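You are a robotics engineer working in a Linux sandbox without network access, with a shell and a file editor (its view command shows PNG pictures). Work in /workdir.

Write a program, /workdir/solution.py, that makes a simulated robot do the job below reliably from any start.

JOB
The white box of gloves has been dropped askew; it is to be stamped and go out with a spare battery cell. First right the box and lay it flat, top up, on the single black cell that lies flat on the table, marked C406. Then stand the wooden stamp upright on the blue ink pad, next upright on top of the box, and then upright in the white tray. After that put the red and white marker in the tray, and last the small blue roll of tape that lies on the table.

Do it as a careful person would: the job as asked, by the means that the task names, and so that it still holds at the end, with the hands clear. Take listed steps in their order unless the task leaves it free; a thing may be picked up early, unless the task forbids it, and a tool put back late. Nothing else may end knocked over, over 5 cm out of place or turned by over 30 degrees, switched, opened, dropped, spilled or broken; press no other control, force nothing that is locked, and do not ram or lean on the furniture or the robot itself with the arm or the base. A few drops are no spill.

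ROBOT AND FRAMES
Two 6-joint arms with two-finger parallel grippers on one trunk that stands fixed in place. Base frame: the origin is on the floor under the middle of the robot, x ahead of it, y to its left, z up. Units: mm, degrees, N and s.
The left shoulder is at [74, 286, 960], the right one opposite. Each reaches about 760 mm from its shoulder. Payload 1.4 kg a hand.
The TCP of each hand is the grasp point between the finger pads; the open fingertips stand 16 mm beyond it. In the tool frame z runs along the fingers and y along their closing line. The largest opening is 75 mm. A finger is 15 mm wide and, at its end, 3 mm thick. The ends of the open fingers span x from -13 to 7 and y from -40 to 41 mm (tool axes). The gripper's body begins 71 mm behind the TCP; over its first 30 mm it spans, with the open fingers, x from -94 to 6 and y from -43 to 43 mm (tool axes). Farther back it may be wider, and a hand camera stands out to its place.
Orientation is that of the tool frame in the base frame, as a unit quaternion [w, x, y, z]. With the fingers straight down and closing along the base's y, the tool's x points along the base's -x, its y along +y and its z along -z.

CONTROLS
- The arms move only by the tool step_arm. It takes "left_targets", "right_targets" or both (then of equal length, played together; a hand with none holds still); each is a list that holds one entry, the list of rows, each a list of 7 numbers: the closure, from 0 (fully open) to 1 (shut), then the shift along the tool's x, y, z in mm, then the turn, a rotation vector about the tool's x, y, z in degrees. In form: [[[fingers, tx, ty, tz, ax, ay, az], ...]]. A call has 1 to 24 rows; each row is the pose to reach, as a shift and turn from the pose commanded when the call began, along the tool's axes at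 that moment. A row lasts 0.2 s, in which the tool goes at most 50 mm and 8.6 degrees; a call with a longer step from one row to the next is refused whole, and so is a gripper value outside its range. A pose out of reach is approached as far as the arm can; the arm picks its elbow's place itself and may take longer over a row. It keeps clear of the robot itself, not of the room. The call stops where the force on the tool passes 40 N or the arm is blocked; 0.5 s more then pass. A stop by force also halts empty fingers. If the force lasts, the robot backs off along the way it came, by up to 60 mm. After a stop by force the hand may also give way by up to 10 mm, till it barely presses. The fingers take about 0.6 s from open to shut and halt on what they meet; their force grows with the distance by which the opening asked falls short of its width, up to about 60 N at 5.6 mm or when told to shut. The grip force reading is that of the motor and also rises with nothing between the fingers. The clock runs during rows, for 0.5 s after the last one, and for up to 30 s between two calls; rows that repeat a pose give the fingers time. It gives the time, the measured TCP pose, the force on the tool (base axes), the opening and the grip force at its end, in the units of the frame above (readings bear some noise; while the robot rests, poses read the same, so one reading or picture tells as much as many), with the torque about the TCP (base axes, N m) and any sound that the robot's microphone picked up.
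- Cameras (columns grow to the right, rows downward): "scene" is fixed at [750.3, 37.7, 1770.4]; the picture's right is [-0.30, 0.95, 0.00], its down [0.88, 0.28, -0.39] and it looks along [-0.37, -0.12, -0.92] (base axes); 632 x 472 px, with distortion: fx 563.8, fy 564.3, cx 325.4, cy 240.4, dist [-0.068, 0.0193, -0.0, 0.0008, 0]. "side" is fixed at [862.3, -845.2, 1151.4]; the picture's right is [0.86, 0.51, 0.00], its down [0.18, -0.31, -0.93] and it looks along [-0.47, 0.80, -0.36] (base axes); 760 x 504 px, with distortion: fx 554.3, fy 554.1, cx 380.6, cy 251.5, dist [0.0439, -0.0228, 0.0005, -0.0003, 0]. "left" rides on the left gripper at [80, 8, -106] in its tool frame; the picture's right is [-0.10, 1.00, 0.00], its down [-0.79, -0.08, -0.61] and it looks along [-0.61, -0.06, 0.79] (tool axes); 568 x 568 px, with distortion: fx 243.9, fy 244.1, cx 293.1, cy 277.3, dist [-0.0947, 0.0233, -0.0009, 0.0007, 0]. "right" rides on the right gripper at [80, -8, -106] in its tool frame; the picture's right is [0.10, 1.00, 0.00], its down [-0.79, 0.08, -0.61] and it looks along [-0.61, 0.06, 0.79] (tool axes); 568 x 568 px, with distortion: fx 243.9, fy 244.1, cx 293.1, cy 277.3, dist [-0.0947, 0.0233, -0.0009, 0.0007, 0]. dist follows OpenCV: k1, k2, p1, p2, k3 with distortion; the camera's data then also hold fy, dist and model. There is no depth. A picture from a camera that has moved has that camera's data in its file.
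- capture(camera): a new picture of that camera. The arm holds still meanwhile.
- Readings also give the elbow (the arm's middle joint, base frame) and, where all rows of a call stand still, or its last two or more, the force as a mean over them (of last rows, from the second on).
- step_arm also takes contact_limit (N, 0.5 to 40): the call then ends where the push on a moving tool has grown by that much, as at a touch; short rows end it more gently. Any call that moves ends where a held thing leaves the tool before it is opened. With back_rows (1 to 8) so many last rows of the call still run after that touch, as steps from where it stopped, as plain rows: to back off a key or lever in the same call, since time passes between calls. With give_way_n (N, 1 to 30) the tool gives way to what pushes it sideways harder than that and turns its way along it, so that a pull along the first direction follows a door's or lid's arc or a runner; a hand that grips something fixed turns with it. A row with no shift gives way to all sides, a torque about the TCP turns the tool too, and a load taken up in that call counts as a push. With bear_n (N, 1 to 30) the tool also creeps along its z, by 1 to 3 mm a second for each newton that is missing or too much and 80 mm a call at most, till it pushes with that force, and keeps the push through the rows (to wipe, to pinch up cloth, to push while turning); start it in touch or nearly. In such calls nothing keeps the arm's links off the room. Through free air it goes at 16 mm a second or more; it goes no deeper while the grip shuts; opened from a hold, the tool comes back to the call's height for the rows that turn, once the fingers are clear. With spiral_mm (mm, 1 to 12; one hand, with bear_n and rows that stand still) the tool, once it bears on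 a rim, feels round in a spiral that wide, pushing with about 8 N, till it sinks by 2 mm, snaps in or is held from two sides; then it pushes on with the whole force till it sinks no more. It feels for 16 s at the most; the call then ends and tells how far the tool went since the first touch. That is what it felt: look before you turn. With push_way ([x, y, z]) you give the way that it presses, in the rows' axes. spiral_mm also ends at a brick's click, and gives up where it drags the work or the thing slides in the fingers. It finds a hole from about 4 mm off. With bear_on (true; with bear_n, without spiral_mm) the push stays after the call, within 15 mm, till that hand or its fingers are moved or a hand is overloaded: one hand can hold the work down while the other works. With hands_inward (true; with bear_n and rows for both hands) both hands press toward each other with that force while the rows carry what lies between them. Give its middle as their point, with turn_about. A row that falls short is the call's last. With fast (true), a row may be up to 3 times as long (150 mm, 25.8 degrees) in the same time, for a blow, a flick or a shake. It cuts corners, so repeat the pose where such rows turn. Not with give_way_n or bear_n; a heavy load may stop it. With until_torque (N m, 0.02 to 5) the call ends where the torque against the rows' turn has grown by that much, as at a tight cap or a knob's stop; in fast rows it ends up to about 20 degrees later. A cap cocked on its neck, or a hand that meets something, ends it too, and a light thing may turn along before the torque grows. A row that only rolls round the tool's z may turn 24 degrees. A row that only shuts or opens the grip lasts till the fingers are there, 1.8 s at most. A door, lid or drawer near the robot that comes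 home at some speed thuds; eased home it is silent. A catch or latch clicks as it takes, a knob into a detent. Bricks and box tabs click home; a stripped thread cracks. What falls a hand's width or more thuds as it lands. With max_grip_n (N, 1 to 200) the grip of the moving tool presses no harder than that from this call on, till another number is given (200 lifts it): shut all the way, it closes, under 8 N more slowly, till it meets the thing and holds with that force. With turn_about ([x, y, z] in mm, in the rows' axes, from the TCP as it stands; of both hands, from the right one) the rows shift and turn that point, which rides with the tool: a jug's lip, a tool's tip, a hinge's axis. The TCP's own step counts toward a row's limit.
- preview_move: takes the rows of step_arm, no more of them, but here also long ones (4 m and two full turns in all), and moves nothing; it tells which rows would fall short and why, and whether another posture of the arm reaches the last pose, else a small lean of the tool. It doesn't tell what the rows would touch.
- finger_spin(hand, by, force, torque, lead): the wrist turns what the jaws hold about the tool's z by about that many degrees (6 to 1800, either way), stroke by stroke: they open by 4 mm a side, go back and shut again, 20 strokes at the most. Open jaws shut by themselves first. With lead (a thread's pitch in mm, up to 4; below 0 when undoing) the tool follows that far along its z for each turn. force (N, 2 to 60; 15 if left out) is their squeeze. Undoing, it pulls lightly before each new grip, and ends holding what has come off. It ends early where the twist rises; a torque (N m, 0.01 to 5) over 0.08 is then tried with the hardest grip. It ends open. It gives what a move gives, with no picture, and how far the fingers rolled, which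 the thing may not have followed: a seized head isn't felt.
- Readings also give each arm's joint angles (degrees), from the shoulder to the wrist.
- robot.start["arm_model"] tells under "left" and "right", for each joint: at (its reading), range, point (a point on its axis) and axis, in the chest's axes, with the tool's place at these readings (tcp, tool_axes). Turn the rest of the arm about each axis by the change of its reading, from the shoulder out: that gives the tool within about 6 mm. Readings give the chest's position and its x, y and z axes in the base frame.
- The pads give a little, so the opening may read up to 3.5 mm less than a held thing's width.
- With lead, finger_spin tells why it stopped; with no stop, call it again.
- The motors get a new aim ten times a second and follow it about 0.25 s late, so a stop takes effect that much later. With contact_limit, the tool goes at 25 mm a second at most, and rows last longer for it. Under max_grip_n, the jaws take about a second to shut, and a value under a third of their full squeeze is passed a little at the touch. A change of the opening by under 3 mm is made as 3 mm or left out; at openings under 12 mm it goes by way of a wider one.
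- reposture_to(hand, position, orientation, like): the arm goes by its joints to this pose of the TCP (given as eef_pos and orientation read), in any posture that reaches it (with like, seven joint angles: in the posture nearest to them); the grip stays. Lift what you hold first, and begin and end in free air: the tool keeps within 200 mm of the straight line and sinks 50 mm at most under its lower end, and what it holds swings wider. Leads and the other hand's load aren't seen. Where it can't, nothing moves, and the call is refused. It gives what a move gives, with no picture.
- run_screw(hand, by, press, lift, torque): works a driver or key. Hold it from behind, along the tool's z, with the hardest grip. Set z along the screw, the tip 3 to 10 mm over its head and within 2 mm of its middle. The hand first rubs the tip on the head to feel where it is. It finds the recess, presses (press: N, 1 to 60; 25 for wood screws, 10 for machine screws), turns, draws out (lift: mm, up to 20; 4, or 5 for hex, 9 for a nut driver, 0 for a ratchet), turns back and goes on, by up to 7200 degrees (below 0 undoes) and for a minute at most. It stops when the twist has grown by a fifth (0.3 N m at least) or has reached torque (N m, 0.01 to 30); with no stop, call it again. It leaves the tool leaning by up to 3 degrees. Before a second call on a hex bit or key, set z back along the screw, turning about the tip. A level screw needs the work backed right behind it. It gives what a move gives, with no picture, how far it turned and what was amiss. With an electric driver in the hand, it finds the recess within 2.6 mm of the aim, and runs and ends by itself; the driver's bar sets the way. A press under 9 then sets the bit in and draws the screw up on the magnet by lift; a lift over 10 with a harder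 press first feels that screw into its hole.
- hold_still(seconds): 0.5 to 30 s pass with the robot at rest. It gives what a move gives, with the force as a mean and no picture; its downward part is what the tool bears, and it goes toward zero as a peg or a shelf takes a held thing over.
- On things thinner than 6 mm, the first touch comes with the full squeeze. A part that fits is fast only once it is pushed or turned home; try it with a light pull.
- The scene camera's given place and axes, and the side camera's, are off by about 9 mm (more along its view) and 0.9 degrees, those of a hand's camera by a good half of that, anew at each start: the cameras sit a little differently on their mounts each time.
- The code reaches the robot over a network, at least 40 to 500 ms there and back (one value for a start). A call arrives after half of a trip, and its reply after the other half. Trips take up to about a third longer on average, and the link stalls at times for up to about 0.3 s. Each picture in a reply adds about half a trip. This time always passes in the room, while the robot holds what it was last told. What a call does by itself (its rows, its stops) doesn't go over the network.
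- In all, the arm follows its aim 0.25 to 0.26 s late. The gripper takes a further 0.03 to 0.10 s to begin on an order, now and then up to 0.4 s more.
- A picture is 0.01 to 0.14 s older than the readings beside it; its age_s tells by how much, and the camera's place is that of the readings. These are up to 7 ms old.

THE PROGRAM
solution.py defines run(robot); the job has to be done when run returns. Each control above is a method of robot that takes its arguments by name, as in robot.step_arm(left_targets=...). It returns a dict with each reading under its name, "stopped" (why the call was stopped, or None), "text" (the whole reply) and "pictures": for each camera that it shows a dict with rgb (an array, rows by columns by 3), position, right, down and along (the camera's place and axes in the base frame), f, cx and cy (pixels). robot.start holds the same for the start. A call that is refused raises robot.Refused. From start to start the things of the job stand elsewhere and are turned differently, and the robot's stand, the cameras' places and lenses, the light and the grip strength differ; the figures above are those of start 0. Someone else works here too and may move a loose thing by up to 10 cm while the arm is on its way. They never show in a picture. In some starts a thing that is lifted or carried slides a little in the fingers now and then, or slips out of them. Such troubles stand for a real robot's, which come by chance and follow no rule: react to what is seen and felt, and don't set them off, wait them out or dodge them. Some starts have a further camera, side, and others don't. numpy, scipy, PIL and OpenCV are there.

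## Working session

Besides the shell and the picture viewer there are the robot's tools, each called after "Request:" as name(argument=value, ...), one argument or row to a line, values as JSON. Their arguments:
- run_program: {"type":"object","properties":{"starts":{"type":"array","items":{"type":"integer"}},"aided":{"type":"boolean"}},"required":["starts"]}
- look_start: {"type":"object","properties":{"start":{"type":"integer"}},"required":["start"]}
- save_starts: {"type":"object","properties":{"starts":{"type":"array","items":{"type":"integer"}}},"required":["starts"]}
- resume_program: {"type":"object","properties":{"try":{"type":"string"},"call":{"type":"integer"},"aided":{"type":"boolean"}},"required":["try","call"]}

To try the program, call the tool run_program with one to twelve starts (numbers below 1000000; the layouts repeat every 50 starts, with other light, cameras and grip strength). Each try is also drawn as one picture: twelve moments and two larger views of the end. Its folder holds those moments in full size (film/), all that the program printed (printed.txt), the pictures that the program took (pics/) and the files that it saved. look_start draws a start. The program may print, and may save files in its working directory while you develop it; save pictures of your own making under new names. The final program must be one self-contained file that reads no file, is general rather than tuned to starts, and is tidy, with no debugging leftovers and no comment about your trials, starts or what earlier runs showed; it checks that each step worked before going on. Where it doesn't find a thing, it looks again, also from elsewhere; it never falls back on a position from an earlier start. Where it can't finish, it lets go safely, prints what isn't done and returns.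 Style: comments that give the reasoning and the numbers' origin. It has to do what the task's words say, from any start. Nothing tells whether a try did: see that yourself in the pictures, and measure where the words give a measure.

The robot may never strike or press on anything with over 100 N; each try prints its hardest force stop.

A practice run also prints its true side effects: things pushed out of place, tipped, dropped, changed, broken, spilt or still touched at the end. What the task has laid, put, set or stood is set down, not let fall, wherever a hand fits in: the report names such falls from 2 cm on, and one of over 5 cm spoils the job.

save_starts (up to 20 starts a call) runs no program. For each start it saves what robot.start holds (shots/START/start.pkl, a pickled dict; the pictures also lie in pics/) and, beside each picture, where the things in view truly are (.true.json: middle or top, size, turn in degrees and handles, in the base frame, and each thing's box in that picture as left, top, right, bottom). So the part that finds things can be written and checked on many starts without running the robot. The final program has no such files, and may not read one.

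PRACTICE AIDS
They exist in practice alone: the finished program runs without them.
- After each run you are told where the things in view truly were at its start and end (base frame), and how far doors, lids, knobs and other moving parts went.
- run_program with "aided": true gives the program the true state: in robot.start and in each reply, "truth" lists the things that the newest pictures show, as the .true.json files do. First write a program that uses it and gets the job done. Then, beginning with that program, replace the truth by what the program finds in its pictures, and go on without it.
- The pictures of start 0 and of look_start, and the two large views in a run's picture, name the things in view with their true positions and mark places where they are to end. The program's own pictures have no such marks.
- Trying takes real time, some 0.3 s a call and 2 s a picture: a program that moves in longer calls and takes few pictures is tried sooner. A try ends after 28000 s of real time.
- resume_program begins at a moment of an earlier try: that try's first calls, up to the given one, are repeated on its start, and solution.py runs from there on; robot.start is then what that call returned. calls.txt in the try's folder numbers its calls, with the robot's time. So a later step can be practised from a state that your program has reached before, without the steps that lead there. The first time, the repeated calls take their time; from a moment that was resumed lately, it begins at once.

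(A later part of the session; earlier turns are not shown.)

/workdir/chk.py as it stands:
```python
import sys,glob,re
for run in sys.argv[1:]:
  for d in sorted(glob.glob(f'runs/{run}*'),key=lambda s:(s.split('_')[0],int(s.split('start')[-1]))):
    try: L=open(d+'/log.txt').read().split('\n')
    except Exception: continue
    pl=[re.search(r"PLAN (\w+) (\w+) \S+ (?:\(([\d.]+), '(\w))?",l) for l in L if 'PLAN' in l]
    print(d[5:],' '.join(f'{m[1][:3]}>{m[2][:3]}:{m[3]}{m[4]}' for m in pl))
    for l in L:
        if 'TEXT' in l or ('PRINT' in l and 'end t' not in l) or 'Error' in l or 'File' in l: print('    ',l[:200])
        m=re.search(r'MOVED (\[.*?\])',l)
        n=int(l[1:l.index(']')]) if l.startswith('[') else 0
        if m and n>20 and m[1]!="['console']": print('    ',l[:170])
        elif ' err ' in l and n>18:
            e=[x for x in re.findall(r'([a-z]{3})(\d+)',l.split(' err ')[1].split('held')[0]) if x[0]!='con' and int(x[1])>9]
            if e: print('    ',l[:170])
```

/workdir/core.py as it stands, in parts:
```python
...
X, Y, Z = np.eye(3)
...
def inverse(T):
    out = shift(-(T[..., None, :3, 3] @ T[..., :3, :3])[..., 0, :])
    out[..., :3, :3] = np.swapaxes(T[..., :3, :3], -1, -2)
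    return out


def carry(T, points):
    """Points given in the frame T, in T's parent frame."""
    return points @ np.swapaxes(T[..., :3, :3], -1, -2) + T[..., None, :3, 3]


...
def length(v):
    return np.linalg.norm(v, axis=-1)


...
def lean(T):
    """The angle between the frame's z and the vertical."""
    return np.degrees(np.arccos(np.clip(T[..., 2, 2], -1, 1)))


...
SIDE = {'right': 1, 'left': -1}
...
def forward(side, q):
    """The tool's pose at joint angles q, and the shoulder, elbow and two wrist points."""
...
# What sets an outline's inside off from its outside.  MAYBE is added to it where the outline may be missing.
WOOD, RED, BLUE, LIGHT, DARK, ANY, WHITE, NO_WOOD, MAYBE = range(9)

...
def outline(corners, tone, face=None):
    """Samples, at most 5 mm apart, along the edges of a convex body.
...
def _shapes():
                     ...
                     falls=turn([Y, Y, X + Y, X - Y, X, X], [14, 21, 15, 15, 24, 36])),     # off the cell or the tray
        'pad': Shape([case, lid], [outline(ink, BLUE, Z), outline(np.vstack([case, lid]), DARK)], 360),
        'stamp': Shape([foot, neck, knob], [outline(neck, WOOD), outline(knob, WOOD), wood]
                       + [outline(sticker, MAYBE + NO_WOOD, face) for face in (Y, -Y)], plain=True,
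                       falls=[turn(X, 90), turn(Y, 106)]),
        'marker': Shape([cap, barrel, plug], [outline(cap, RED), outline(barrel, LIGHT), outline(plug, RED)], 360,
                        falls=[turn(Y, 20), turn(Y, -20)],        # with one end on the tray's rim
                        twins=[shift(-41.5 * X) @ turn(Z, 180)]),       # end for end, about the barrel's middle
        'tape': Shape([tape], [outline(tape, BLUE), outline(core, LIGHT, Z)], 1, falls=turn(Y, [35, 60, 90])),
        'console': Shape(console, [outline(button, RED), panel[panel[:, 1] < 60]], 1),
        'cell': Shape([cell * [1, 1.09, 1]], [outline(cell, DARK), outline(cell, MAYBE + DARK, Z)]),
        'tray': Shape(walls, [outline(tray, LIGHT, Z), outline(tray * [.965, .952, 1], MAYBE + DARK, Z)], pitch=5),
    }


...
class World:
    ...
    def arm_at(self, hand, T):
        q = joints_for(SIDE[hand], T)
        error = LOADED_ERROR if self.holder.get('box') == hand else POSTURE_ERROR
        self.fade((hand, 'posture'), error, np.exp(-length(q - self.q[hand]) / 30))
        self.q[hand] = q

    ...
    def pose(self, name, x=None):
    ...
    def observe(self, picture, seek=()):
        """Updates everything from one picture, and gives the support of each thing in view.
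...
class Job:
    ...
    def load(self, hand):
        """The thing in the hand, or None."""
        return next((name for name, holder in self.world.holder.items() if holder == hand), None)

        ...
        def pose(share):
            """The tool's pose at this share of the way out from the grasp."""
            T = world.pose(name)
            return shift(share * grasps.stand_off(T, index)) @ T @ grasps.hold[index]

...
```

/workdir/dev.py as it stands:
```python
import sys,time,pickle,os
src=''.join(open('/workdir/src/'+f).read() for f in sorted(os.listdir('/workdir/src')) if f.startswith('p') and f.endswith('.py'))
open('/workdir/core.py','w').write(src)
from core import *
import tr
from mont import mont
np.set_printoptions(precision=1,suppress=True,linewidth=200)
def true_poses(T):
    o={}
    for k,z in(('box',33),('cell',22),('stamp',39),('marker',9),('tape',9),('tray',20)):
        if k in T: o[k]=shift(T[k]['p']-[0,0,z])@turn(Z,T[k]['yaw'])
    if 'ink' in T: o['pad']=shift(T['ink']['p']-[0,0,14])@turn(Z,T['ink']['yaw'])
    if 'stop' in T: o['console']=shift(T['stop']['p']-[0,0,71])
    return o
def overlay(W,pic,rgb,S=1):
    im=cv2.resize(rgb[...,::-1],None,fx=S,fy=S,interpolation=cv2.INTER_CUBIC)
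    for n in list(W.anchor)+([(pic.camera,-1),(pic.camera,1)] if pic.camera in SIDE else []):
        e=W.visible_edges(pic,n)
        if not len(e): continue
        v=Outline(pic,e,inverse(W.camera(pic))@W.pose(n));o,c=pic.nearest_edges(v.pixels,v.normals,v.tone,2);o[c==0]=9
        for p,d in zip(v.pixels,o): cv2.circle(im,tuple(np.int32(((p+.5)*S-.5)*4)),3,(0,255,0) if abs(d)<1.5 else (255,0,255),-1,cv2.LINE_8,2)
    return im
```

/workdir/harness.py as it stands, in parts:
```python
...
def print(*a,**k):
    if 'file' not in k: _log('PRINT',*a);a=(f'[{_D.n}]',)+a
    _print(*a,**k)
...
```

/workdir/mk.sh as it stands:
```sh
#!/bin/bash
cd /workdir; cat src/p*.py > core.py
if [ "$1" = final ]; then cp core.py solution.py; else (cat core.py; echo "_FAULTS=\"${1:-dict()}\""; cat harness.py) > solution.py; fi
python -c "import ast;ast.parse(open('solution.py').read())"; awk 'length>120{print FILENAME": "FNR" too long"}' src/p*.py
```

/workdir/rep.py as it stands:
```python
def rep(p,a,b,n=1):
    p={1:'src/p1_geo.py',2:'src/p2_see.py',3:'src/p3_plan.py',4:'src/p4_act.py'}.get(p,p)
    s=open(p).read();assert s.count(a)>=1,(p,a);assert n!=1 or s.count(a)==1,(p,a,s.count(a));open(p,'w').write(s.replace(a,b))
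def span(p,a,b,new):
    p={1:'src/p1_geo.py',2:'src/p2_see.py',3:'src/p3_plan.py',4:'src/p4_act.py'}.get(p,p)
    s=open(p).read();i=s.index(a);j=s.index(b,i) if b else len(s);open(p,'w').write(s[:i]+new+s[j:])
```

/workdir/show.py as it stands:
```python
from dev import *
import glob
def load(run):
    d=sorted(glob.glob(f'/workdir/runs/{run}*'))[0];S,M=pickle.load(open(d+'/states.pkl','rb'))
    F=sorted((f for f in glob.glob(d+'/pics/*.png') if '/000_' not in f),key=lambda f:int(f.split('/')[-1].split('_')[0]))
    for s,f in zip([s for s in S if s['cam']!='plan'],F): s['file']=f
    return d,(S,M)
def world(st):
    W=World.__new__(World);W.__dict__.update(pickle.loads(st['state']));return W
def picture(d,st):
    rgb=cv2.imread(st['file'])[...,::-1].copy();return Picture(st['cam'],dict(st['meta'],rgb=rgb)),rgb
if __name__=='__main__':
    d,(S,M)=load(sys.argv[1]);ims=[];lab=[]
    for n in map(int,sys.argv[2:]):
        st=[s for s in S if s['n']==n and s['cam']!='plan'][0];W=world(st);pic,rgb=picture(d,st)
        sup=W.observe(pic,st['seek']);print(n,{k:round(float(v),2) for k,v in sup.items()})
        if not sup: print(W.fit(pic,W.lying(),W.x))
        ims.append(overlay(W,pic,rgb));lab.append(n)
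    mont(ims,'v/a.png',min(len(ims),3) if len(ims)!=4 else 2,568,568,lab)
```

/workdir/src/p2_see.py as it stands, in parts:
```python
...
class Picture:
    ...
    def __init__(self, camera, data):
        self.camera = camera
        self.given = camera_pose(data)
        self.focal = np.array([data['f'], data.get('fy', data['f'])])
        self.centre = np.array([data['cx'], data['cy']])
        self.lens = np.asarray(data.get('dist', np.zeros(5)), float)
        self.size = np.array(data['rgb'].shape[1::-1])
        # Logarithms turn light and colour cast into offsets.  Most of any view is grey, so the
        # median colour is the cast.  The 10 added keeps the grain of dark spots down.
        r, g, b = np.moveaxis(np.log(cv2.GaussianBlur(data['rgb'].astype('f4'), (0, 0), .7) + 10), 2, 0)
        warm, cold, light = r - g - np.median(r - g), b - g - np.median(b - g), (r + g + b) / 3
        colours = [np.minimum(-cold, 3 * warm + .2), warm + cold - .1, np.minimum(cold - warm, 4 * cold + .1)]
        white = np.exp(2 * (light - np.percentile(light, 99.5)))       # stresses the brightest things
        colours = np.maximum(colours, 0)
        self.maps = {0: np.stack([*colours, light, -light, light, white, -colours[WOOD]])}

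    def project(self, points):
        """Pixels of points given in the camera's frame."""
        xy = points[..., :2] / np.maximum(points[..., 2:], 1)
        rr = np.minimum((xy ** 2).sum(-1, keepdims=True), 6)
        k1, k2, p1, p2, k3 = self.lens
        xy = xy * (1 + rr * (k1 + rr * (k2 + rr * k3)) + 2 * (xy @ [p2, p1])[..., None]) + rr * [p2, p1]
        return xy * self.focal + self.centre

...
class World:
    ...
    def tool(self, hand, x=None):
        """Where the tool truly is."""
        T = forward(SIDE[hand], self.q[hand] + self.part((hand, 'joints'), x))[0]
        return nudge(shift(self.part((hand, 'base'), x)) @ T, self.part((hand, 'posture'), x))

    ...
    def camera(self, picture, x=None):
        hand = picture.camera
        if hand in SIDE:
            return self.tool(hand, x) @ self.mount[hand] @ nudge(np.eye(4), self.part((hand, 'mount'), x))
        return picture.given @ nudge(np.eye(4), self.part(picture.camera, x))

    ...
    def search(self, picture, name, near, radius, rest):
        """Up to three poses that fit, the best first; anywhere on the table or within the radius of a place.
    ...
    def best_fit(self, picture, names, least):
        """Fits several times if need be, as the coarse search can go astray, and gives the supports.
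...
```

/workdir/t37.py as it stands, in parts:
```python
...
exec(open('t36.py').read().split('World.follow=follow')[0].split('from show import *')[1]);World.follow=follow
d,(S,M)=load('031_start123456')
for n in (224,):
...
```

Request:
run_program(
  starts=[1201,1203,1215,1224],
  aided=true,
)

```text
start 1201: the program ran to its end; ended at 440 s after 217 calls; force stops 0; side effects: none; picture: runs/033_start1201/film.png
truly, at the start (base frame, mm): sealed box of gloves middle [507.0, 81.0, 793.0], turned -83.0 degrees; battery cell middle [633.0, -285.0, 742.0], turned -159.0 degrees; rubber stamp middle [324.0, -53.0, 759.0], turned 45.0 degrees; ink top [410.0, -225.0, 734.0], turned 96.0 degrees; marker pen middle [376.0, 112.0, 729.0], turned 113.0 degrees; white counting tray middle [528.0, 101.0, 740.0], turned -90.0 degrees; insulating tape middle [443.0, 251.0, 729.0], turned 13.0 degrees; ink pad middle [374.0, -229.0, 728.0], turned 96.0 degrees; front clamp switch middle [601.0, 478.0, 777.0], turned to 0.0 degrees (shut 0.0, open 90.0); rear clamp switch middle [601.0, 423.0, 777.0], turned to 0.0 degrees (shut 0.0, open 90.0); red stop button middle [601.0, 369.0, 791.0], slid to 0.0 (shut 0.0, open 8.0); side clamp switch middle [601.0, 532.0, 777.0], turned to 0.0 degrees (shut 0.0, open 90.0); blue reset button middle [601.0, 587.0, 771.0], slid to -0.0 (shut 0.0, open 4.0)
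truly, at the end (base frame, mm): sealed box of gloves middle [625.0, -285.0, 798.0], turned -119.0 degrees; battery cell middle [633.0, -285.0, 742.0], turned -159.0 degrees; rubber stamp middle [509.0, 46.0, 763.0], turned 135.0 degrees; ink top [410.0, -225.0, 734.0], turned 96.0 degrees; white counting tray top [528.0, 101.0, 723.0], turned -90.0 degrees; marker pen middle [534.0, 110.0, 733.0], turned 151.0 degrees; white counting tray middle [528.0, 101.0, 740.0], turned -90.0 degrees; insulating tape middle [547.0, 156.0, 733.0], turned 42.0 degrees
truly, parts that move: front clamp switch turns from 0 (shut) to 90 (open) degrees: 0 at the start, 0 to 0 on the way, 0 at the end; rear clamp switch turns from 0 (shut) to 90 (open) degrees: 0 at the start, 0 to 0 on the way, 0 at the end; red stop button slides from 0 (shut) to 8 (open) mm: 0 at the start, 0 to 0 on the way, 0 at the end; side clamp switch turns from 0 (shut) to 90 (open) degrees: 0 at the start, 0 to 0 on the way, 0 at the end; blue reset button slides from 0 (shut) to 4 (open) mm: -0 at the start, -0 to -0 on the way, -0 at the end; console power switch turns from 0 (shut) to 90 (open) degrees: 90 at the start, 90 to 90 on the way, 90 at the end; tall yellow clamp slides from 0 (shut) to 20 (open) mm: 0 at the start, 0 to 0 on the way, 0 at the end; short yellow clamp slides from 0 (shut) to 20 (open) mm: 0 at the start, 0 to 0 on the way, 0 at the end
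[217] end t 440 cpu 120

start 1203: the program ran to its end; ended at 510 s after 224 calls; force stops 0; side effects: none; picture: runs/033_start1203/film.png
truly, at the start (base frame, mm): sealed box of gloves middle [569.0, 81.0, 793.0], turned -83.0 degrees; battery cell middle [689.0, -262.0, 742.0], turned -114.0 degrees; rubber stamp middle [380.0, -19.0, 759.0], turned 156.0 degrees; ink top [454.0, -311.0, 734.0], turned -1.0 degrees; marker pen middle [471.0, 109.0, 729.0], turned -99.0 degrees; white counting tray middle [590.0, 100.0, 740.0], turned -90.0 degrees; insulating tape middle [383.0, 191.0, 729.0], turned 34.0 degrees; ink pad middle [455.0, -275.0, 728.0], turned -1.0 degrees; front clamp switch middle [651.0, 477.0, 777.0], turned to 0.0 degrees (shut 0.0, open 90.0); rear clamp switch middle [651.0, 423.0, 777.0], turned to 0.0 degrees (shut 0.0, open 90.0); red stop button middle [651.0, 368.0, 791.0], slid to 0.0 (shut 0.0, open 8.0); side clamp switch middle [651.0, 532.0, 777.0], turned to 0.0 degrees (shut 0.0, open 90.0)
truly, at the end (base frame, mm): sealed box of gloves middle [683.0, -268.0, 798.0], turned -112.0 degrees; battery cell middle [689.0, -262.0, 742.0], turned -114.0 degrees; rubber stamp middle [569.0, 43.0, 763.0], turned -45.0 degrees; ink top [455.0, -311.0, 734.0], turned -1.0 degrees; white counting tray top [590.0, 100.0, 723.0], turned -90.0 degrees; marker pen middle [565.0, 126.0, 733.0], turned -60.0 degrees; white counting tray middle [590.0, 100.0, 740.0], turned -90.0 degrees; insulating tape middle [617.0, 149.0, 733.0], turned 63.0 degrees; ink pad middle [455.0, -275.0, 728.0], turned -1.0 degrees
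truly, parts that move: front clamp switch turns from 0 (shut) to 90 (open) degrees: 0 at the start, 0 to 0 on the way, 0 at the end; rear clamp switch turns from 0 (shut) to 90 (open) degrees: 0 at the start, 0 to 0 on the way, 0 at the end; red stop button slides from 0 (shut) to 8 (open) mm: 0 at the start, 0 to 0 on the way, 0 at the end; side clamp switch turns from 0 (shut) to 90 (open) degrees: 0 at the start, 0 to 0 on the way, 0 at the end; short yellow clamp slides from 0 (shut) to 20 (open) mm: 0 at the start, 0 to 0 on the way, 0 at the end; tall yellow clamp slides from 0 (shut) to 20 (open) mm: 0 at the start, 0 to 0 on the way, 0 at the end; near black pusher slides from 0 (shut) to 20 (open) mm: 0 at the start, 0 to 0 on the way, 0 at the end; blue reset button slides from 0 (shut) to 4 (open) mm: -0 at the start, -0 to -0 on the way, -0 at the end
[224] end t 510 cpu 156

start 1215: the program ran to its end; ended at 448 s after 219 calls; force stops 0; side effects: none; picture: runs/033_start1215/film.png
truly, at the start (base frame, mm): sealed box of gloves middle [549.0, 76.0, 793.0], turned -83.0 degrees; battery cell middle [646.0, -250.0, 742.0], turned 119.0 degrees; rubber stamp middle [306.0, -75.0, 759.0], turned -90.0 degrees; ink top [407.0, -214.0, 734.0], turned -91.0 degrees; marker pen middle [384.0, 82.0, 729.0], turned 54.0 degrees; white counting tray middle [570.0, 96.0, 740.0], turned -90.0 degrees; insulating tape middle [333.0, 359.0, 729.0], turned 59.0 degrees; ink pad middle [443.0, -215.0, 728.0], turned -91.0 degrees; red stop button middle [601.0, 419.0, 791.0], slid to 0.0 (shut 0.0, open 8.0)
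truly, at the end (base frame, mm): sealed box of gloves middle [648.0, -248.0, 798.0], turned -112.0 degrees; battery cell middle [646.0, -250.0, 742.0], turned 119.0 degrees; rubber stamp middle [540.0, 41.0, 763.0], turned -44.0 degrees; ink top [407.0, -214.0, 734.0], turned -91.0 degrees; white counting tray top [570.0, 96.0, 723.0], turned -90.0 degrees; marker pen middle [566.0, 103.0, 733.0], turned -44.0 degrees; white counting tray middle [570.0, 96.0, 740.0], turned -90.0 degrees; insulating tape middle [601.0, 145.0, 733.0], turned 17.0 degrees; side clamp switch middle [601.0, 582.0, 777.0], turned to 0.0 degrees (shut 0.0, open 90.0); front clamp switch middle [601.0, 528.0, 777.0], turned to 0.0 degrees (shut 0.0, open 90.0); blue reset button middle [601.0, 637.0, 771.0], slid to -0.0 (shut 0.0, open 4.0); rear clamp switch middle [601.0, 473.0, 777.0], turned to 0.0 degrees (shut 0.0, open 90.0); red stop button middle [601.0, 419.0, 791.0], slid to 0.0 (shut 0.0, open 8.0)
truly, parts that move: red stop button slides from 0 (shut) to 8 (open) mm: 0 at the start, 0 to 0 on the way, 0 at the end; side clamp switch turns from 0 (shut) to 90 (open) degrees: 0 at the start, 0 to 0 on the way, 0 at the end; front clamp switch turns from 0 (shut) to 90 (open) degrees: 0 at the start, 0 to 0 on the way, 0 at the end; blue reset button slides from 0 (shut) to 4 (open) mm: -0 at the start, -0 to -0 on the way, -0 at the end; rear clamp switch turns from 0 (shut) to 90 (open) degrees: 0 at the start, 0 to 0 on the way, 0 at the end; tall yellow clamp slides from 0 (shut) to 20 (open) mm: 0 at the start, 0 to 0 on the way, 0 at the end; short yellow clamp slides from 0 (shut) to 20 (open) mm: 0 at the start, 0 to 0 on the way, 0 at the end; near black pusher slides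 from 0 (shut) to 20 (open) mm: 0 at the start, 0 to 0 on the way, 0 at the end
[219] end t 448 cpu 142

start 1224: the program ran to its end; ended at 663 s after 300 calls; force stops 0; side effects: none; picture: runs/033_start1224/film.png
truly, at the start (base frame, mm): sealed box of gloves middle [499.0, -9.0, 793.0], turned -83.0 degrees; battery cell middle [542.0, -273.0, 742.0], turned -75.0 degrees; rubber stamp middle [323.0, -137.0, 759.0], turned -134.0 degrees; ink top [350.0, -354.0, 734.0], turned -25.0 degrees; marker pen middle [353.0, 21.0, 729.0], turned -71.0 degrees; white counting tray middle [520.0, 11.0, 740.0], turned -90.0 degrees; insulating tape middle [312.0, 213.0, 729.0], turned -41.0 degrees; ink pad middle [365.0, -321.0, 728.0], turned -25.0 degrees
truly, at the end (base frame, mm): sealed box of gloves middle [513.0, -255.0, 798.0], turned -116.0 degrees; battery cell middle [542.0, -273.0, 742.0], turned -75.0 degrees; rubber stamp middle [488.0, -45.0, 763.0], turned -45.0 degrees; ink top [350.0, -354.0, 734.0], turned -25.0 degrees; white counting tray top [520.0, 11.0, 723.0], turned -90.0 degrees; marker pen middle [506.0, 16.0, 733.0], turned -60.0 degrees; white counting tray middle [520.0, 11.0, 740.0], turned -90.0 degrees; insulating tape middle [548.0, 65.0, 733.0], turned -118.0 degrees; ink pad middle [365.0, -321.0, 728.0], turned -25.0 degrees; rear clamp switch middle [551.0, 423.0, 777.0], turned to 0.0 degrees (shut 0.0, open 90.0); red stop button middle [551.0, 368.0, 791.0], slid to 0.0 (shut 0.0, open 8.0)
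truly, parts that move: blue reset button slides from 0 (shut) to 4 (open) mm: -0 at the start, -0 to -0 on the way, -0 at the end; side clamp switch turns from 0 (shut) to 90 (open) degrees: 0 at the start, 0 to 0 on the way, 0 at the end; front clamp switch turns from 0 (shut) to 90 (open) degrees: 0 at the start, 0 to 0 on the way, 0 at the end; rear clamp switch turns from 0 (shut) to 90 (open) degrees: 0 at the start, 0 to 0 on the way, 0 at the end; red stop button slides from 0 (shut) to 8 (open) mm: 0 at the start, 0 to 0 on the way, 0 at the end; console power switch turns from 0 (shut) to 90 (open) degrees: 90 at the start, 90 to 90 on the way, 90 at the end; tall yellow clamp slides from 0 (shut) to 20 (open) mm: 0 at the start, 0 to 0 on the way, 0 at the end; short yellow clamp slides from 0 (shut) to 20 (open) mm: 0 at the start, 0 to 0 on the way, 0 at the end
[300] end t 662 cpu 182
```

```bash
cd /workdir && python chk.py 033 | cut -c1-150 | head -40
```

```text
033_start1201 box>cel:4.6r sta>pad:0.6r sta>box:0.8r sta>tra:1.1r mar>tra:8.2l tap>tra:3.3l
     [39] PRINT SHIFT cell [-50.4 -29.6  -0.    0.    0.1  20.7]
     [42] look scene 2.0s pad100 sta100 mar100 tap100 cel82 tra100 con54 box95 MOVED ['cell'] d 0.0 0.0 err  held box (array([ 576., -314.,  857.]), -
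033_start1203 box>cel:4.2r sta>pad:0.7r sta>box:1.1r sta>tra:1.2r mar>tra:7.3l tap>tra:3.1l
     [36] PRINT SHIFT cell [-12.3  87.6   0.    0.   -0.   -9.4]
     [38] look scene 1.7s pad100 sta100 mar100 tap100 cel98 tra100 con56 box95 MOVED ['cell'] d 0.0 0.0 err cel4 held box (array([ 662., -182.,  857.]
033_start1215 box>cel:4.0r sta>pad:0.4r sta>box:1.1r sta>tra:1.2r mar>tra:6.1l tap>tra:3.6l
     [41] PRINT SHIFT cell [-35.8  75.3   0.   -0.   -0.  -20.1]
     [43] look scene 2.1s pad99 mar100 tap100 con99 cel91 tra100 sta89 box99 MOVED ['cell'] d 0.0 0.0 err cel4 held box (array([ 601., -180.,  860.]),
     [210] look left 0.2s tap0  d 0.7 0.1 err tap10 con4 held tape (array([600., 145., 738.]), 17.0, 8) est tilt 2 w 60.2
033_start1224 box>cel:21.1l sta>fre:0.5l box>cel:16.2l mar>fre:2.1r box>cel:10.7l sta>pad:1.6r sta>box:0.4r sta>tra:0.5r mar>tra:5.4l tap>tra:3.3r
     [112] PRINT SHIFT cell [-28.6  39.6  -0.    0.1  -0.1  20.6]
     [115] look scene 1.0s pad98 sta100 mar100 tap100 con100 cel99 tra100 box99 MOVED ['cell'] d 0.0 0.0 err  held box (array([ 479., -230.,  846.]), 
     [288] look right 1.3s sta57 mar70 con47 tra78 tap78  d 0.5 0.1 err tap10 held tape (array([542.,  59., 755.]), -118.0, 4) est tilt 2 w 60.3
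```

```bash
cd /workdir && export OMP_NUM_THREADS=1 OPENBLAS_NUM_THREADS=1 && cat > t42.py <<'E'
import glob,re,sys
name=sys.argv[1]
for d in sorted(sum([glob.glob(f'runs/{a}*') for a in sys.argv[2:]],[])):
    o=[]
    for l in open(d+'/log.txt'):
        if 'held '+name in l and 'scene' not in l:
            s=re.search(name[:3]+r'(\d+)',l.split(' d ')[0]);e=re.search(name[:3]+r'(\d+)',l.split(' err ')[1].split('held')[0]);t=re.search(r', (\d+)\) est tilt (\d+)',l)
            o.append(f"s{s[1] if s else '-'} e{e[1] if e else 0} t{t[1]}/{t[2]}")
    if o: print(d[5:].replace('_start',':').ljust(11),' | '.join(o))
E
python t42.py tape 028 031 033
```

```text
028:105     s100 e0 t0/0 | s99 e0 t1/0 | s99 e0 t0/0 | s99 e0 t0/0 | s94 e0 t0/1
028:1058    s98 e4 t1/1 | s93 e0 t0/0 | s93 e0 t0/0 | s92 e0 t0/0 | s80 e0 t1/2
028:124     s98 e0 t1/1 | s100 e0 t1/1 | s96 e0 t1/0 | s94 e0 t0/0 | s91 e0 t1/1
028:2064    s74 e5 t0/1 | s91 e0 t1/1 | s74 e0 t2/15 | s58 e0 t2/18 | s91 e0 t1/18
028:5117    s73 e4 t0/1 | s68 e0 t1/1 | s68 e0 t1/0 | s65 e0 t1/0 | s92 e0 t1/11 | s94 e0 t1/12 | s90 e0 t1/13 | s94 e0 t1/13 | s94 e0 t1/13 | s94 e0 t1/13 | s94 e0 t1/13 | s94 e0 t1/13 | s93 e0 t1/14 | s93 e0 t1/14 | s94 e0 t1/14 | s94 e0 t1/14 | s91 e0 t1/14 | s93 e0 t1/14 | s93 e0 t1/14 | s92 e0 t1/14 | s93 e0 t1/14
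028:9003    s86 e0 t0/1 | s87 e0 t1/0 | s88 e0 t1/0 | s86 e0 t1/1 | s0 e0 t1/1
031:123456  s100 e0 t0/1 | s71 e10 t1/4 | s69 e11 t4/0 | s74 e11 t5/0 | s0 e12 t5/1
031:250059  s94 e0 t0/0 | s95 e0 t1/1 | s98 e0 t1/1 | s93 e0 t0/0 | s97 e0 t0/1
031:31400   s100 e0 t0/0 | s98 e0 t1/1 | s100 e0 t1/0 | s98 e0 t1/0 | s96 e0 t1/2
031:3314    s61 e0 t0/4 | s73 e7 t4/1 | s74 e8 t4/0 | s79 e8 t4/1 | s0 e7 t5/2
031:45665   s92 e0 t0/1 | s87 e0 t1/1 | s85 e0 t1/0 | s85 e0 t1/0 | s95 e0 t1/1
031:48203   s94 e0 t0/0 | s92 e0 t0/1 | s90 e0 t0/1 | s94 e0 t1/1 | s95 e0 t1/2
031:660404  s94 e0 t0/1 | s97 e0 t1/0 | s95 e0 t1/1 | s96 e0 t0/0 | s95 e0 t0/1
031:7008    s98 e4 t1/1 | s97 e0 t0/1 | s97 e0 t0/0 | s98 e0 t0/0 | s94 e0 t2/2
031:72851   s99 e0 t0/0 | s94 e0 t0/0 | s95 e0 t1/0 | s85 e0 t1/0 | s85 e0 t1/0
031:88807   s99 e0 t0/0 | s95 e0 t1/0 | s94 e0 t0/0 | s98 e0 t0/0 | s92 e0 t1/2
031:9152    s99 e4 t0/0 | s95 e0 t0/1 | s95 e0 t0/0 | s94 e0 t0/0 | s93 e0 t1/1
031:999910  s100 e4 t0/0 | s100 e0 t2/1 | s99 e0 t2/1 | s99 e0 t2/1 | s96 e0 t1/1
033:1201    s100 e0 t0/1 | s95 e0 t0/1 | s96 e0 t0/1 | s96 e0 t0/1 | s94 e0 t0/1
033:1203    s91 e0 t0/0 | s89 e0 t0/1 | s89 e0 t1/1 | s89 e0 t1/1 | s85 e0 t1/2
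033:1215    s57 e0 t0/4 | s72 e9 t4/3 | s73 e9 t6/0 | s67 e8 t6/0 | s0 e10 t8/2
033:1224    s77 e9 t1/6 | s80 e0 t6/2 | s78 e9 t4/2 | s78 e10 t4/2 | s0 e9 t5/1
```

```bash
cd /workdir && export OMP_NUM_THREADS=1 OPENBLAS_NUM_THREADS=1 && cat > t43.py <<'E'
# replay the tape's approach and hold with other caps on the blue map
from show import *
import core
NZ=dict(box=33,cell=22,stamp=39,pad=14,marker=9,tray=20,tape=9)
def errs(W,s):
    e={n:carry(W.pose(n),np.array([[0,0,z]]))[0]-s['truth'][n][0] for n,z in NZ.items() if n in s['truth']}
    return e
def replay(run,cap,edges=None):
    d,(S,M)=load(run);L=[s for s in S if s['cam'] in SIDE and pickle.loads(s['state'])['holder'].get('tape')][:4]
    W=world(L[0]);o=[];out=[]
    for s in L:
        V=world(s);W.opening=V.opening
        for h in SIDE: W.arm_at(h,forward(SIDE[h],V.q[h])[0])
        pic,rgb=picture(d,s)
        if cap: pic.maps[0][BLUE]=np.minimum(pic.maps[0][BLUE],cap)
        sup=W.observe(pic).get('tape',0);e=errs(W,s)
        if 'tape' not in e or 'tray' not in e: continue
        x=length(e['tape']-e['tray']);t=lean(W.pose('tape'))-s['truth']['tape'][2];out.append((sup,x,abs(t)))
    return np.array(out)
runs=['028_start2064','028_start5117','031_start123456','031_start3314','033_start1215','033_start1224','028_start9003','031_start45665','031_start72851','033_start1203']
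for cap in map(eval,sys.argv[1:]):
    R=[replay(r,cap) for r in runs]
    print(cap,' | '.join('%.0f %.0f %.0f'%(100*r[:,0].mean(),r[-1,1],r[:,2].max()) for r in R),flush=True)
E
timeout 570 python t43.py None .8 .6 .45
```

```text
None 70 4 2 | 68 5 1 | 67 12 4 | 72 8 4 | 68 10 6 | 77 10 6 | 88 2 1 | 87 3 1 | 93 1 1 | 90 3 1
0.8 70 4 2 | 68 5 1 | 65 12 5 | 72 6 5 | 68 9 6 | 77 10 6 | 87 2 1 | 87 3 1 | 93 1 1 | 89 3 1
0.6 72 10 24 | 68 5 2 | 71 9 4 | 74 7 4 | 75 1 1 | 77 9 6 | 87 1 1 | 88 3 1 | 93 1 1 | 89 3 1
0.45 75 4 3 | 67 4 1 | 66 9 5 | 68 7 4 | 74 1 1 | 73 9 4 | 86 1 1 | 86 2 1 | 93 1 1 | 87 3 1
```

```bash
cd /workdir && export OMP_NUM_THREADS=1 OPENBLAS_NUM_THREADS=1 && cat > t44.py <<'E'
# zoomed held tape with the outline at the hold believed before the picture
from show import *
ims=[]
for run in ['028_start2064','028_start5117','031_start123456','031_start3314','033_start1215','033_start1224']:
    d,(S,M)=load(run);s=[s for s in S if s['cam'] in SIDE and pickle.loads(s['state'])['holder'].get('tape')][0]
    W=world(s);pic,rgb=picture(d,s);h=s['cam'];W.arm_at(h,pic.given@inverse(W.mount[h]));W.best_fit(pic,[(h,-1),(h,1)],.5)
    c=pic.project(carry(inverse(W.camera(pic))@W.pose('tape'),9*Z[None]))[0].astype(int);K=3
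    im=overlay(W,pic,rgb,K);ims.append(im[(c[1]-45)*K:(c[1]+45)*K,(c[0]-75)*K:(c[0]+75)*K])
    print(run,np.round(np.sqrt(np.diag(W.P)[W.slot['tape']]),1),np.round(lean(W.tool(h))))
cv2.imwrite('v/a.png',np.vstack([np.hstack(ims[:3]),np.hstack(ims[3:])]))
E
python t44.py
```

```text
028_start2064 [1.5 1.  1.5 2.  2.  1.5] 134.0
028_start5117 [1.5 1.  1.5 2.  2.  1.5] 134.0
031_start123456 [1.5 1.  1.5 2.  2.  1.5] 134.0
031_start3314 [1.5 1.  1.5 2.  2.  1.5] 134.0
033_start1215 [1.5 1.  1.5 2.  2.  1.5] 134.0
033_start1224 [1.5 1.  1.5 2.  2.  1.5] 134.0
```

View /workdir/v/a.png

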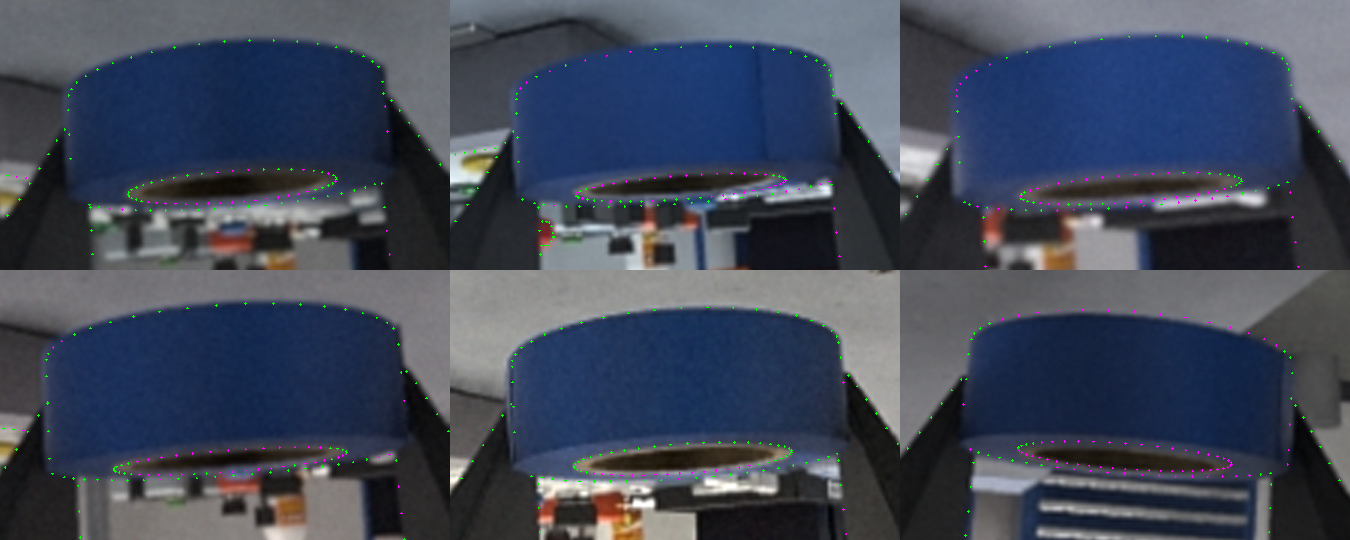

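```bash
cd /workdir && export OMP_NUM_THREADS=1 OPENBLAS_NUM_THREADS=1 && python - <<'E'
from rep import *
rep(1,"WHITE, NO_WOOD, MAYBE = range(9)","WHITE, NO_WOOD, NO_BLUE, MAYBE = range(10)")
rep(1,"outline(core, LIGHT, Z)","outline(core, NO_BLUE, Z)")
rep(2,"white, -colours[WOOD]])}","white, -colours[WOOD], -colours[BLUE]])}")
E
timeout 570 python t43.py None .6
```

```text
None 97 4 1 | 90 5 1 | 87 5 1 | 84 2 0 | 99 2 1 | 91 4 1 | 99 2 1 | 100 3 1 | 93 1 1 | 97 3 1
0.6 96 3 1 | 89 5 1 | 87 5 2 | 85 2 1 | 98 2 1 | 92 3 1 | 99 1 1 | 100 2 1 | 92 1 1 | 96 3 1
```

```bash
cd /workdir && export OMP_NUM_THREADS=1 OPENBLAS_NUM_THREADS=1 && cat > t45.py <<'E'
# replays the first looks of runs from nothing: supports of one thing, old against new
from show import *
name=sys.argv[1];A=[]
for d in sorted(sum([glob.glob(f'runs/{a}*') for a in sys.argv[2:]],[])):
    d,(S,M)=load(d[5:]);o=[]
    for s in [s for s in S if s['cam']!='plan'][:7]:
        if name not in s['sup']: continue
        W=world(s);pic,_=picture(d,s);sup=W.observe(pic,s['seek']).get(name,0);A.append((s['cam']=='scene',s['sup'][name],sup))
        if sup<s['sup'][name]-.1 or sup<.7: o.append(f"{s['n']}{s['cam'][0]} {s['sup'][name]:.2f}>{sup:.2f}")
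    if o: print(d[-11:],' | '.join(o),flush=True)
A=np.array(A);print([np.round(A[A[:,0]==k,1:].mean(0)*100) for k in (1,0)],len(A))
E
timeout 570 python t45.py tape 030 031 027
```

```text
027_start84 18l 1.00>0.87
start250059 18l 1.00>0.88
start660404 15l 1.00>0.89 | 19l 0.98>0.88
[array([100., 100.]), array([94., 97.])] 110
```

```bash
cd /workdir && export OMP_NUM_THREADS=1 OPENBLAS_NUM_THREADS=1 && python t42.py marker 028 031 033 | cut -c1-170; python t42.py stamp 031 033 | sed -E 's/s(8|9)[0-9] e0 t[0-2]\/[0-2]/./g; s/s100 e0 t[0-2]\/[0-2]/./g; s/ \| / /g' | cut -c1-200
```

```text
028:105     s71 e0 t1/1 | s60 e0 t1/0 | s60 e0 t1/0 | s55 e0 t1/0 | s77 e0 t1/1
028:1058    s76 e0 t1/1 | s65 e0 t1/1 | s65 e0 t1/1 | s67 e0 t1/0 | s72 e0 t1/2
028:124     s78 e0 t2/0 | s82 e0 t1/1 | s81 e0 t2/0 | s81 e0 t2/1 | s82 e0 t2/0 | s72 e0 t2/0 | s60 e0 t2/1 | s63 e0 t2/0 | s63 e0 t2/0 | s60 e0 t2/0 | s71 e0 t2/1
028:2064    s63 e0 t2/0 | s65 e0 t2/0 | s63 e0 t2/0 | s60 e0 t2/0 | s0 e0 t3/2
028:5117    s70 e5 t1/1 | s61 e0 t1/0 | s55 e0 t1/0 | s56 e0 t1/1 | s85 e0 t1/1
028:9003    s62 e0 t55/1 | s57 e0 t55/0 | s58 e0 t54/0 | s58 e0 t54/0 | s76 e0 t54/0
031:123456  s63 e0 t1/1 | s59 e0 t2/0 | s58 e0 t1/0 | s57 e0 t2/0 | s0 e4 t2/1
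031:250059  s67 e0 t0/0 | s66 e0 t0/0 | s65 e0 t0/1 | s68 e0 t0/1 | s65 e0 t1/1
031:31400   s75 e0 t1/0 | s63 e0 t1/1 | s60 e0 t1/0 | s56 e0 t1/1 | s86 e0 t1/1
031:3314    s61 e0 t0/0 | s62 e0 t0/0 | s59 e0 t0/0 | s58 e0 t0/0 | s0 e0 t1/1
031:45665   s73 e0 t1/0 | s58 e0 t1/1 | s56 e0 t0/0 | s55 e0 t0/0 | s80 e0 t1/1
031:48203   s79 e0 t3/1 | s55 e0 t2/0 | s52 e0 t2/0 | s77 e0 t2/0 | s84 e0 t2/1
031:660404  s71 e0 t3/0 | s71 e0 t3/1 | s69 e0 t4/0 | s62 e0 t4/0 | s59 e0 t3/0
031:7008    s80 e0 t3/1 | s68 e0 t2/0 | s72 e0 t3/0 | s74 e0 t2/0 | s76 e0 t2/1
031:72851   s64 e0 t4/0 | s62 e0 t3/0 | s64 e0 t3/0 | s66 e0 t4/1 | s62 e0 t3/0
031:88807   s67 e0 t1/1 | s66 e0 t1/0 | s64 e0 t1/0 | s64 e0 t1/0 | s64 e0 t1/1
031:9152    s63 e0 t0/0 | s65 e0 t0/0 | s68 e0 t0/0 | s64 e0 t0/0 | s0 e0 t1/1
031:999910  s80 e0 t1/0 | s59 e0 t2/0 | s62 e0 t2/0 | s74 e0 t2/0 | s82 e0 t2/0
033:1201    s66 e0 t1/1 | s65 e0 t1/0 | s66 e0 t1/0 | s64 e0 t1/0 | s49 e0 t2/1
033:1203    s81 e0 t4/1 | s56 e0 t3/0 | s53 e0 t3/0 | s82 e0 t3/0 | s87 e0 t4/0
033:1215    s70 e0 t2/0 | s64 e0 t2/1 | s58 e0 t2/0 | s58 e0 t2/0 | s69 e0 t2/1
033:1224    s80 e0 t2/1 | s82 e0 t2/0 | s83 e0 t2/0 | s81 e0 t2/0 | s83 e0 t2/0 | s83 e0 t3/1 | s70 e0 t1/0 | s69 e0 t1/1 | s67 e0 t1/0 | s58 e0 t1/0 | s57 e0 t1/1
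031:123456  . s97 e4 t2/1 . . . . . . . . . . . . .
031:250059  . . . . . . s67 e0 t1/0 s59 e0 t1/0 s70 e0 t1/0 s76 e0 t1/2 s79 e0 t1/1 . . s79 e0 t2/0 .
031:31400   . . . . . . s70 e0 t0/0 s73 e0 t1/1 . . s76 e0 t1/1 . . . .
031:3314    . . . . . . . . . . s73 e0 t0/1 s52 e0 t1/1 s54 e0 t1/0 s60 e4 t1/0 s64 e4 t2/1 s63 e0 t1/2 s75 e0 t1/1 s78 e0 t1/0 . s76 e0 t1/1
031:45665   . s99 e5 t0/1 s82 e4 t1/0 s99 e4 t1/0 . s91 e4 t0/1 s64 e5 t2/0 s64 e5 t1/1 s65 e4 t1/0 s74 e5 t1/2 s73 e5 t0/1 . . . .
031:48203   . s95 e4 t1/1 s97 e4 t1/0 . . . s62 e0 t1/0 s75 e0 t1/1 s71 e0 t1/1 s62 e0 t1/3 s62 e0 t1/1 . . . . s78 e0 t0/1
031:660404  . . . . . s84 e4 t2/2 s88 e6 t2/1 s88 e6 t1/1 s89 e6 t1/1 s88 e6 t0/1 s90 e5 t0/1 . . s87 e4 t0/0 s84 e4 t1/1
031:7008    s75 e0 t0/1 s71 e5 t2/1 s70 e4 t1/0 s73 e4 t1/0 s77 e5 t2/2 . . . . . . s78 e0 t1/0 s75 e0 t1/1 . . s58 e0 t2/0 s82 e4 t2/0 s83 e4 t2/1 s81 e4 t2/0 s74 e5 t1/1
031:72851   . . . . s79 e0 t1/1 . s78 e0 t1/1 s78 e0 t1/0 s80 e4 t1/1 s79 e4 t0/2 s67 e0 t0/0 . . . s77 e0 t1/2
031:88807   . . . . . . . . s78 e0 t0/0 s80 e4 t2/2 s82 e4 t0/1 . . . s73 e0 t1/2
031:9152    . s76 e0 t0/1 . . . s75 e0 t1/0 s74 e0 t2/2 s78 e0 t1/0 . . s84 e5 t1/1 s77 e4 t1/1 s60 e0 t0/0 s77 e4 t0/1 s67 e0 t2/2 . s76 e0 t1/1 s75 e0 t1/1 . s72 e7 t1/3
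031:999910  . s97 e4 t2/1 s96 e4 t1/0 s95 e4 t1/0 s96 e4 t0/1 s88 e5 t0/1 s81 e5 t1/0 s82 e5 t1/0 s86 e5 t1/0 s84 e5 t0/2 s69 e4 t1/1 . . . .
033:1201    . . . . s77 e0 t1/1 . . . . s86 e4 t1/1 s68 e0 t1/0 . . s82 e4 t1/1 s76 e4 t2/2
033:1203    . . . . . . s53 e0 t1/1 s57 e0 t1/0 s57 e0 t0/1 s61 e0 t1/1 s55 e0 t0/0 . . s86 e4 t0/0 s69 e4 t1/2
033:1215    . . . . . . s59 e5 t1/0 s61 e5 t1/1 s67 e4 t1/1 s67 e5 t1/2 s75 e5 t0/1 . . . s76 e4 t1/1
033:1224    . s79 e4 t1/0 s82 e4 t1/1 s81 e5 t1/0 s80 e5 t1/0 s81 e5 t0/1 . . . . . . . . . . . . . . s88 e4 t0/0
```

```bash
cd /workdir && ./mk.sh && grep _FAULTS= solution.py
```

```text
_FAULTS="dict()"
```

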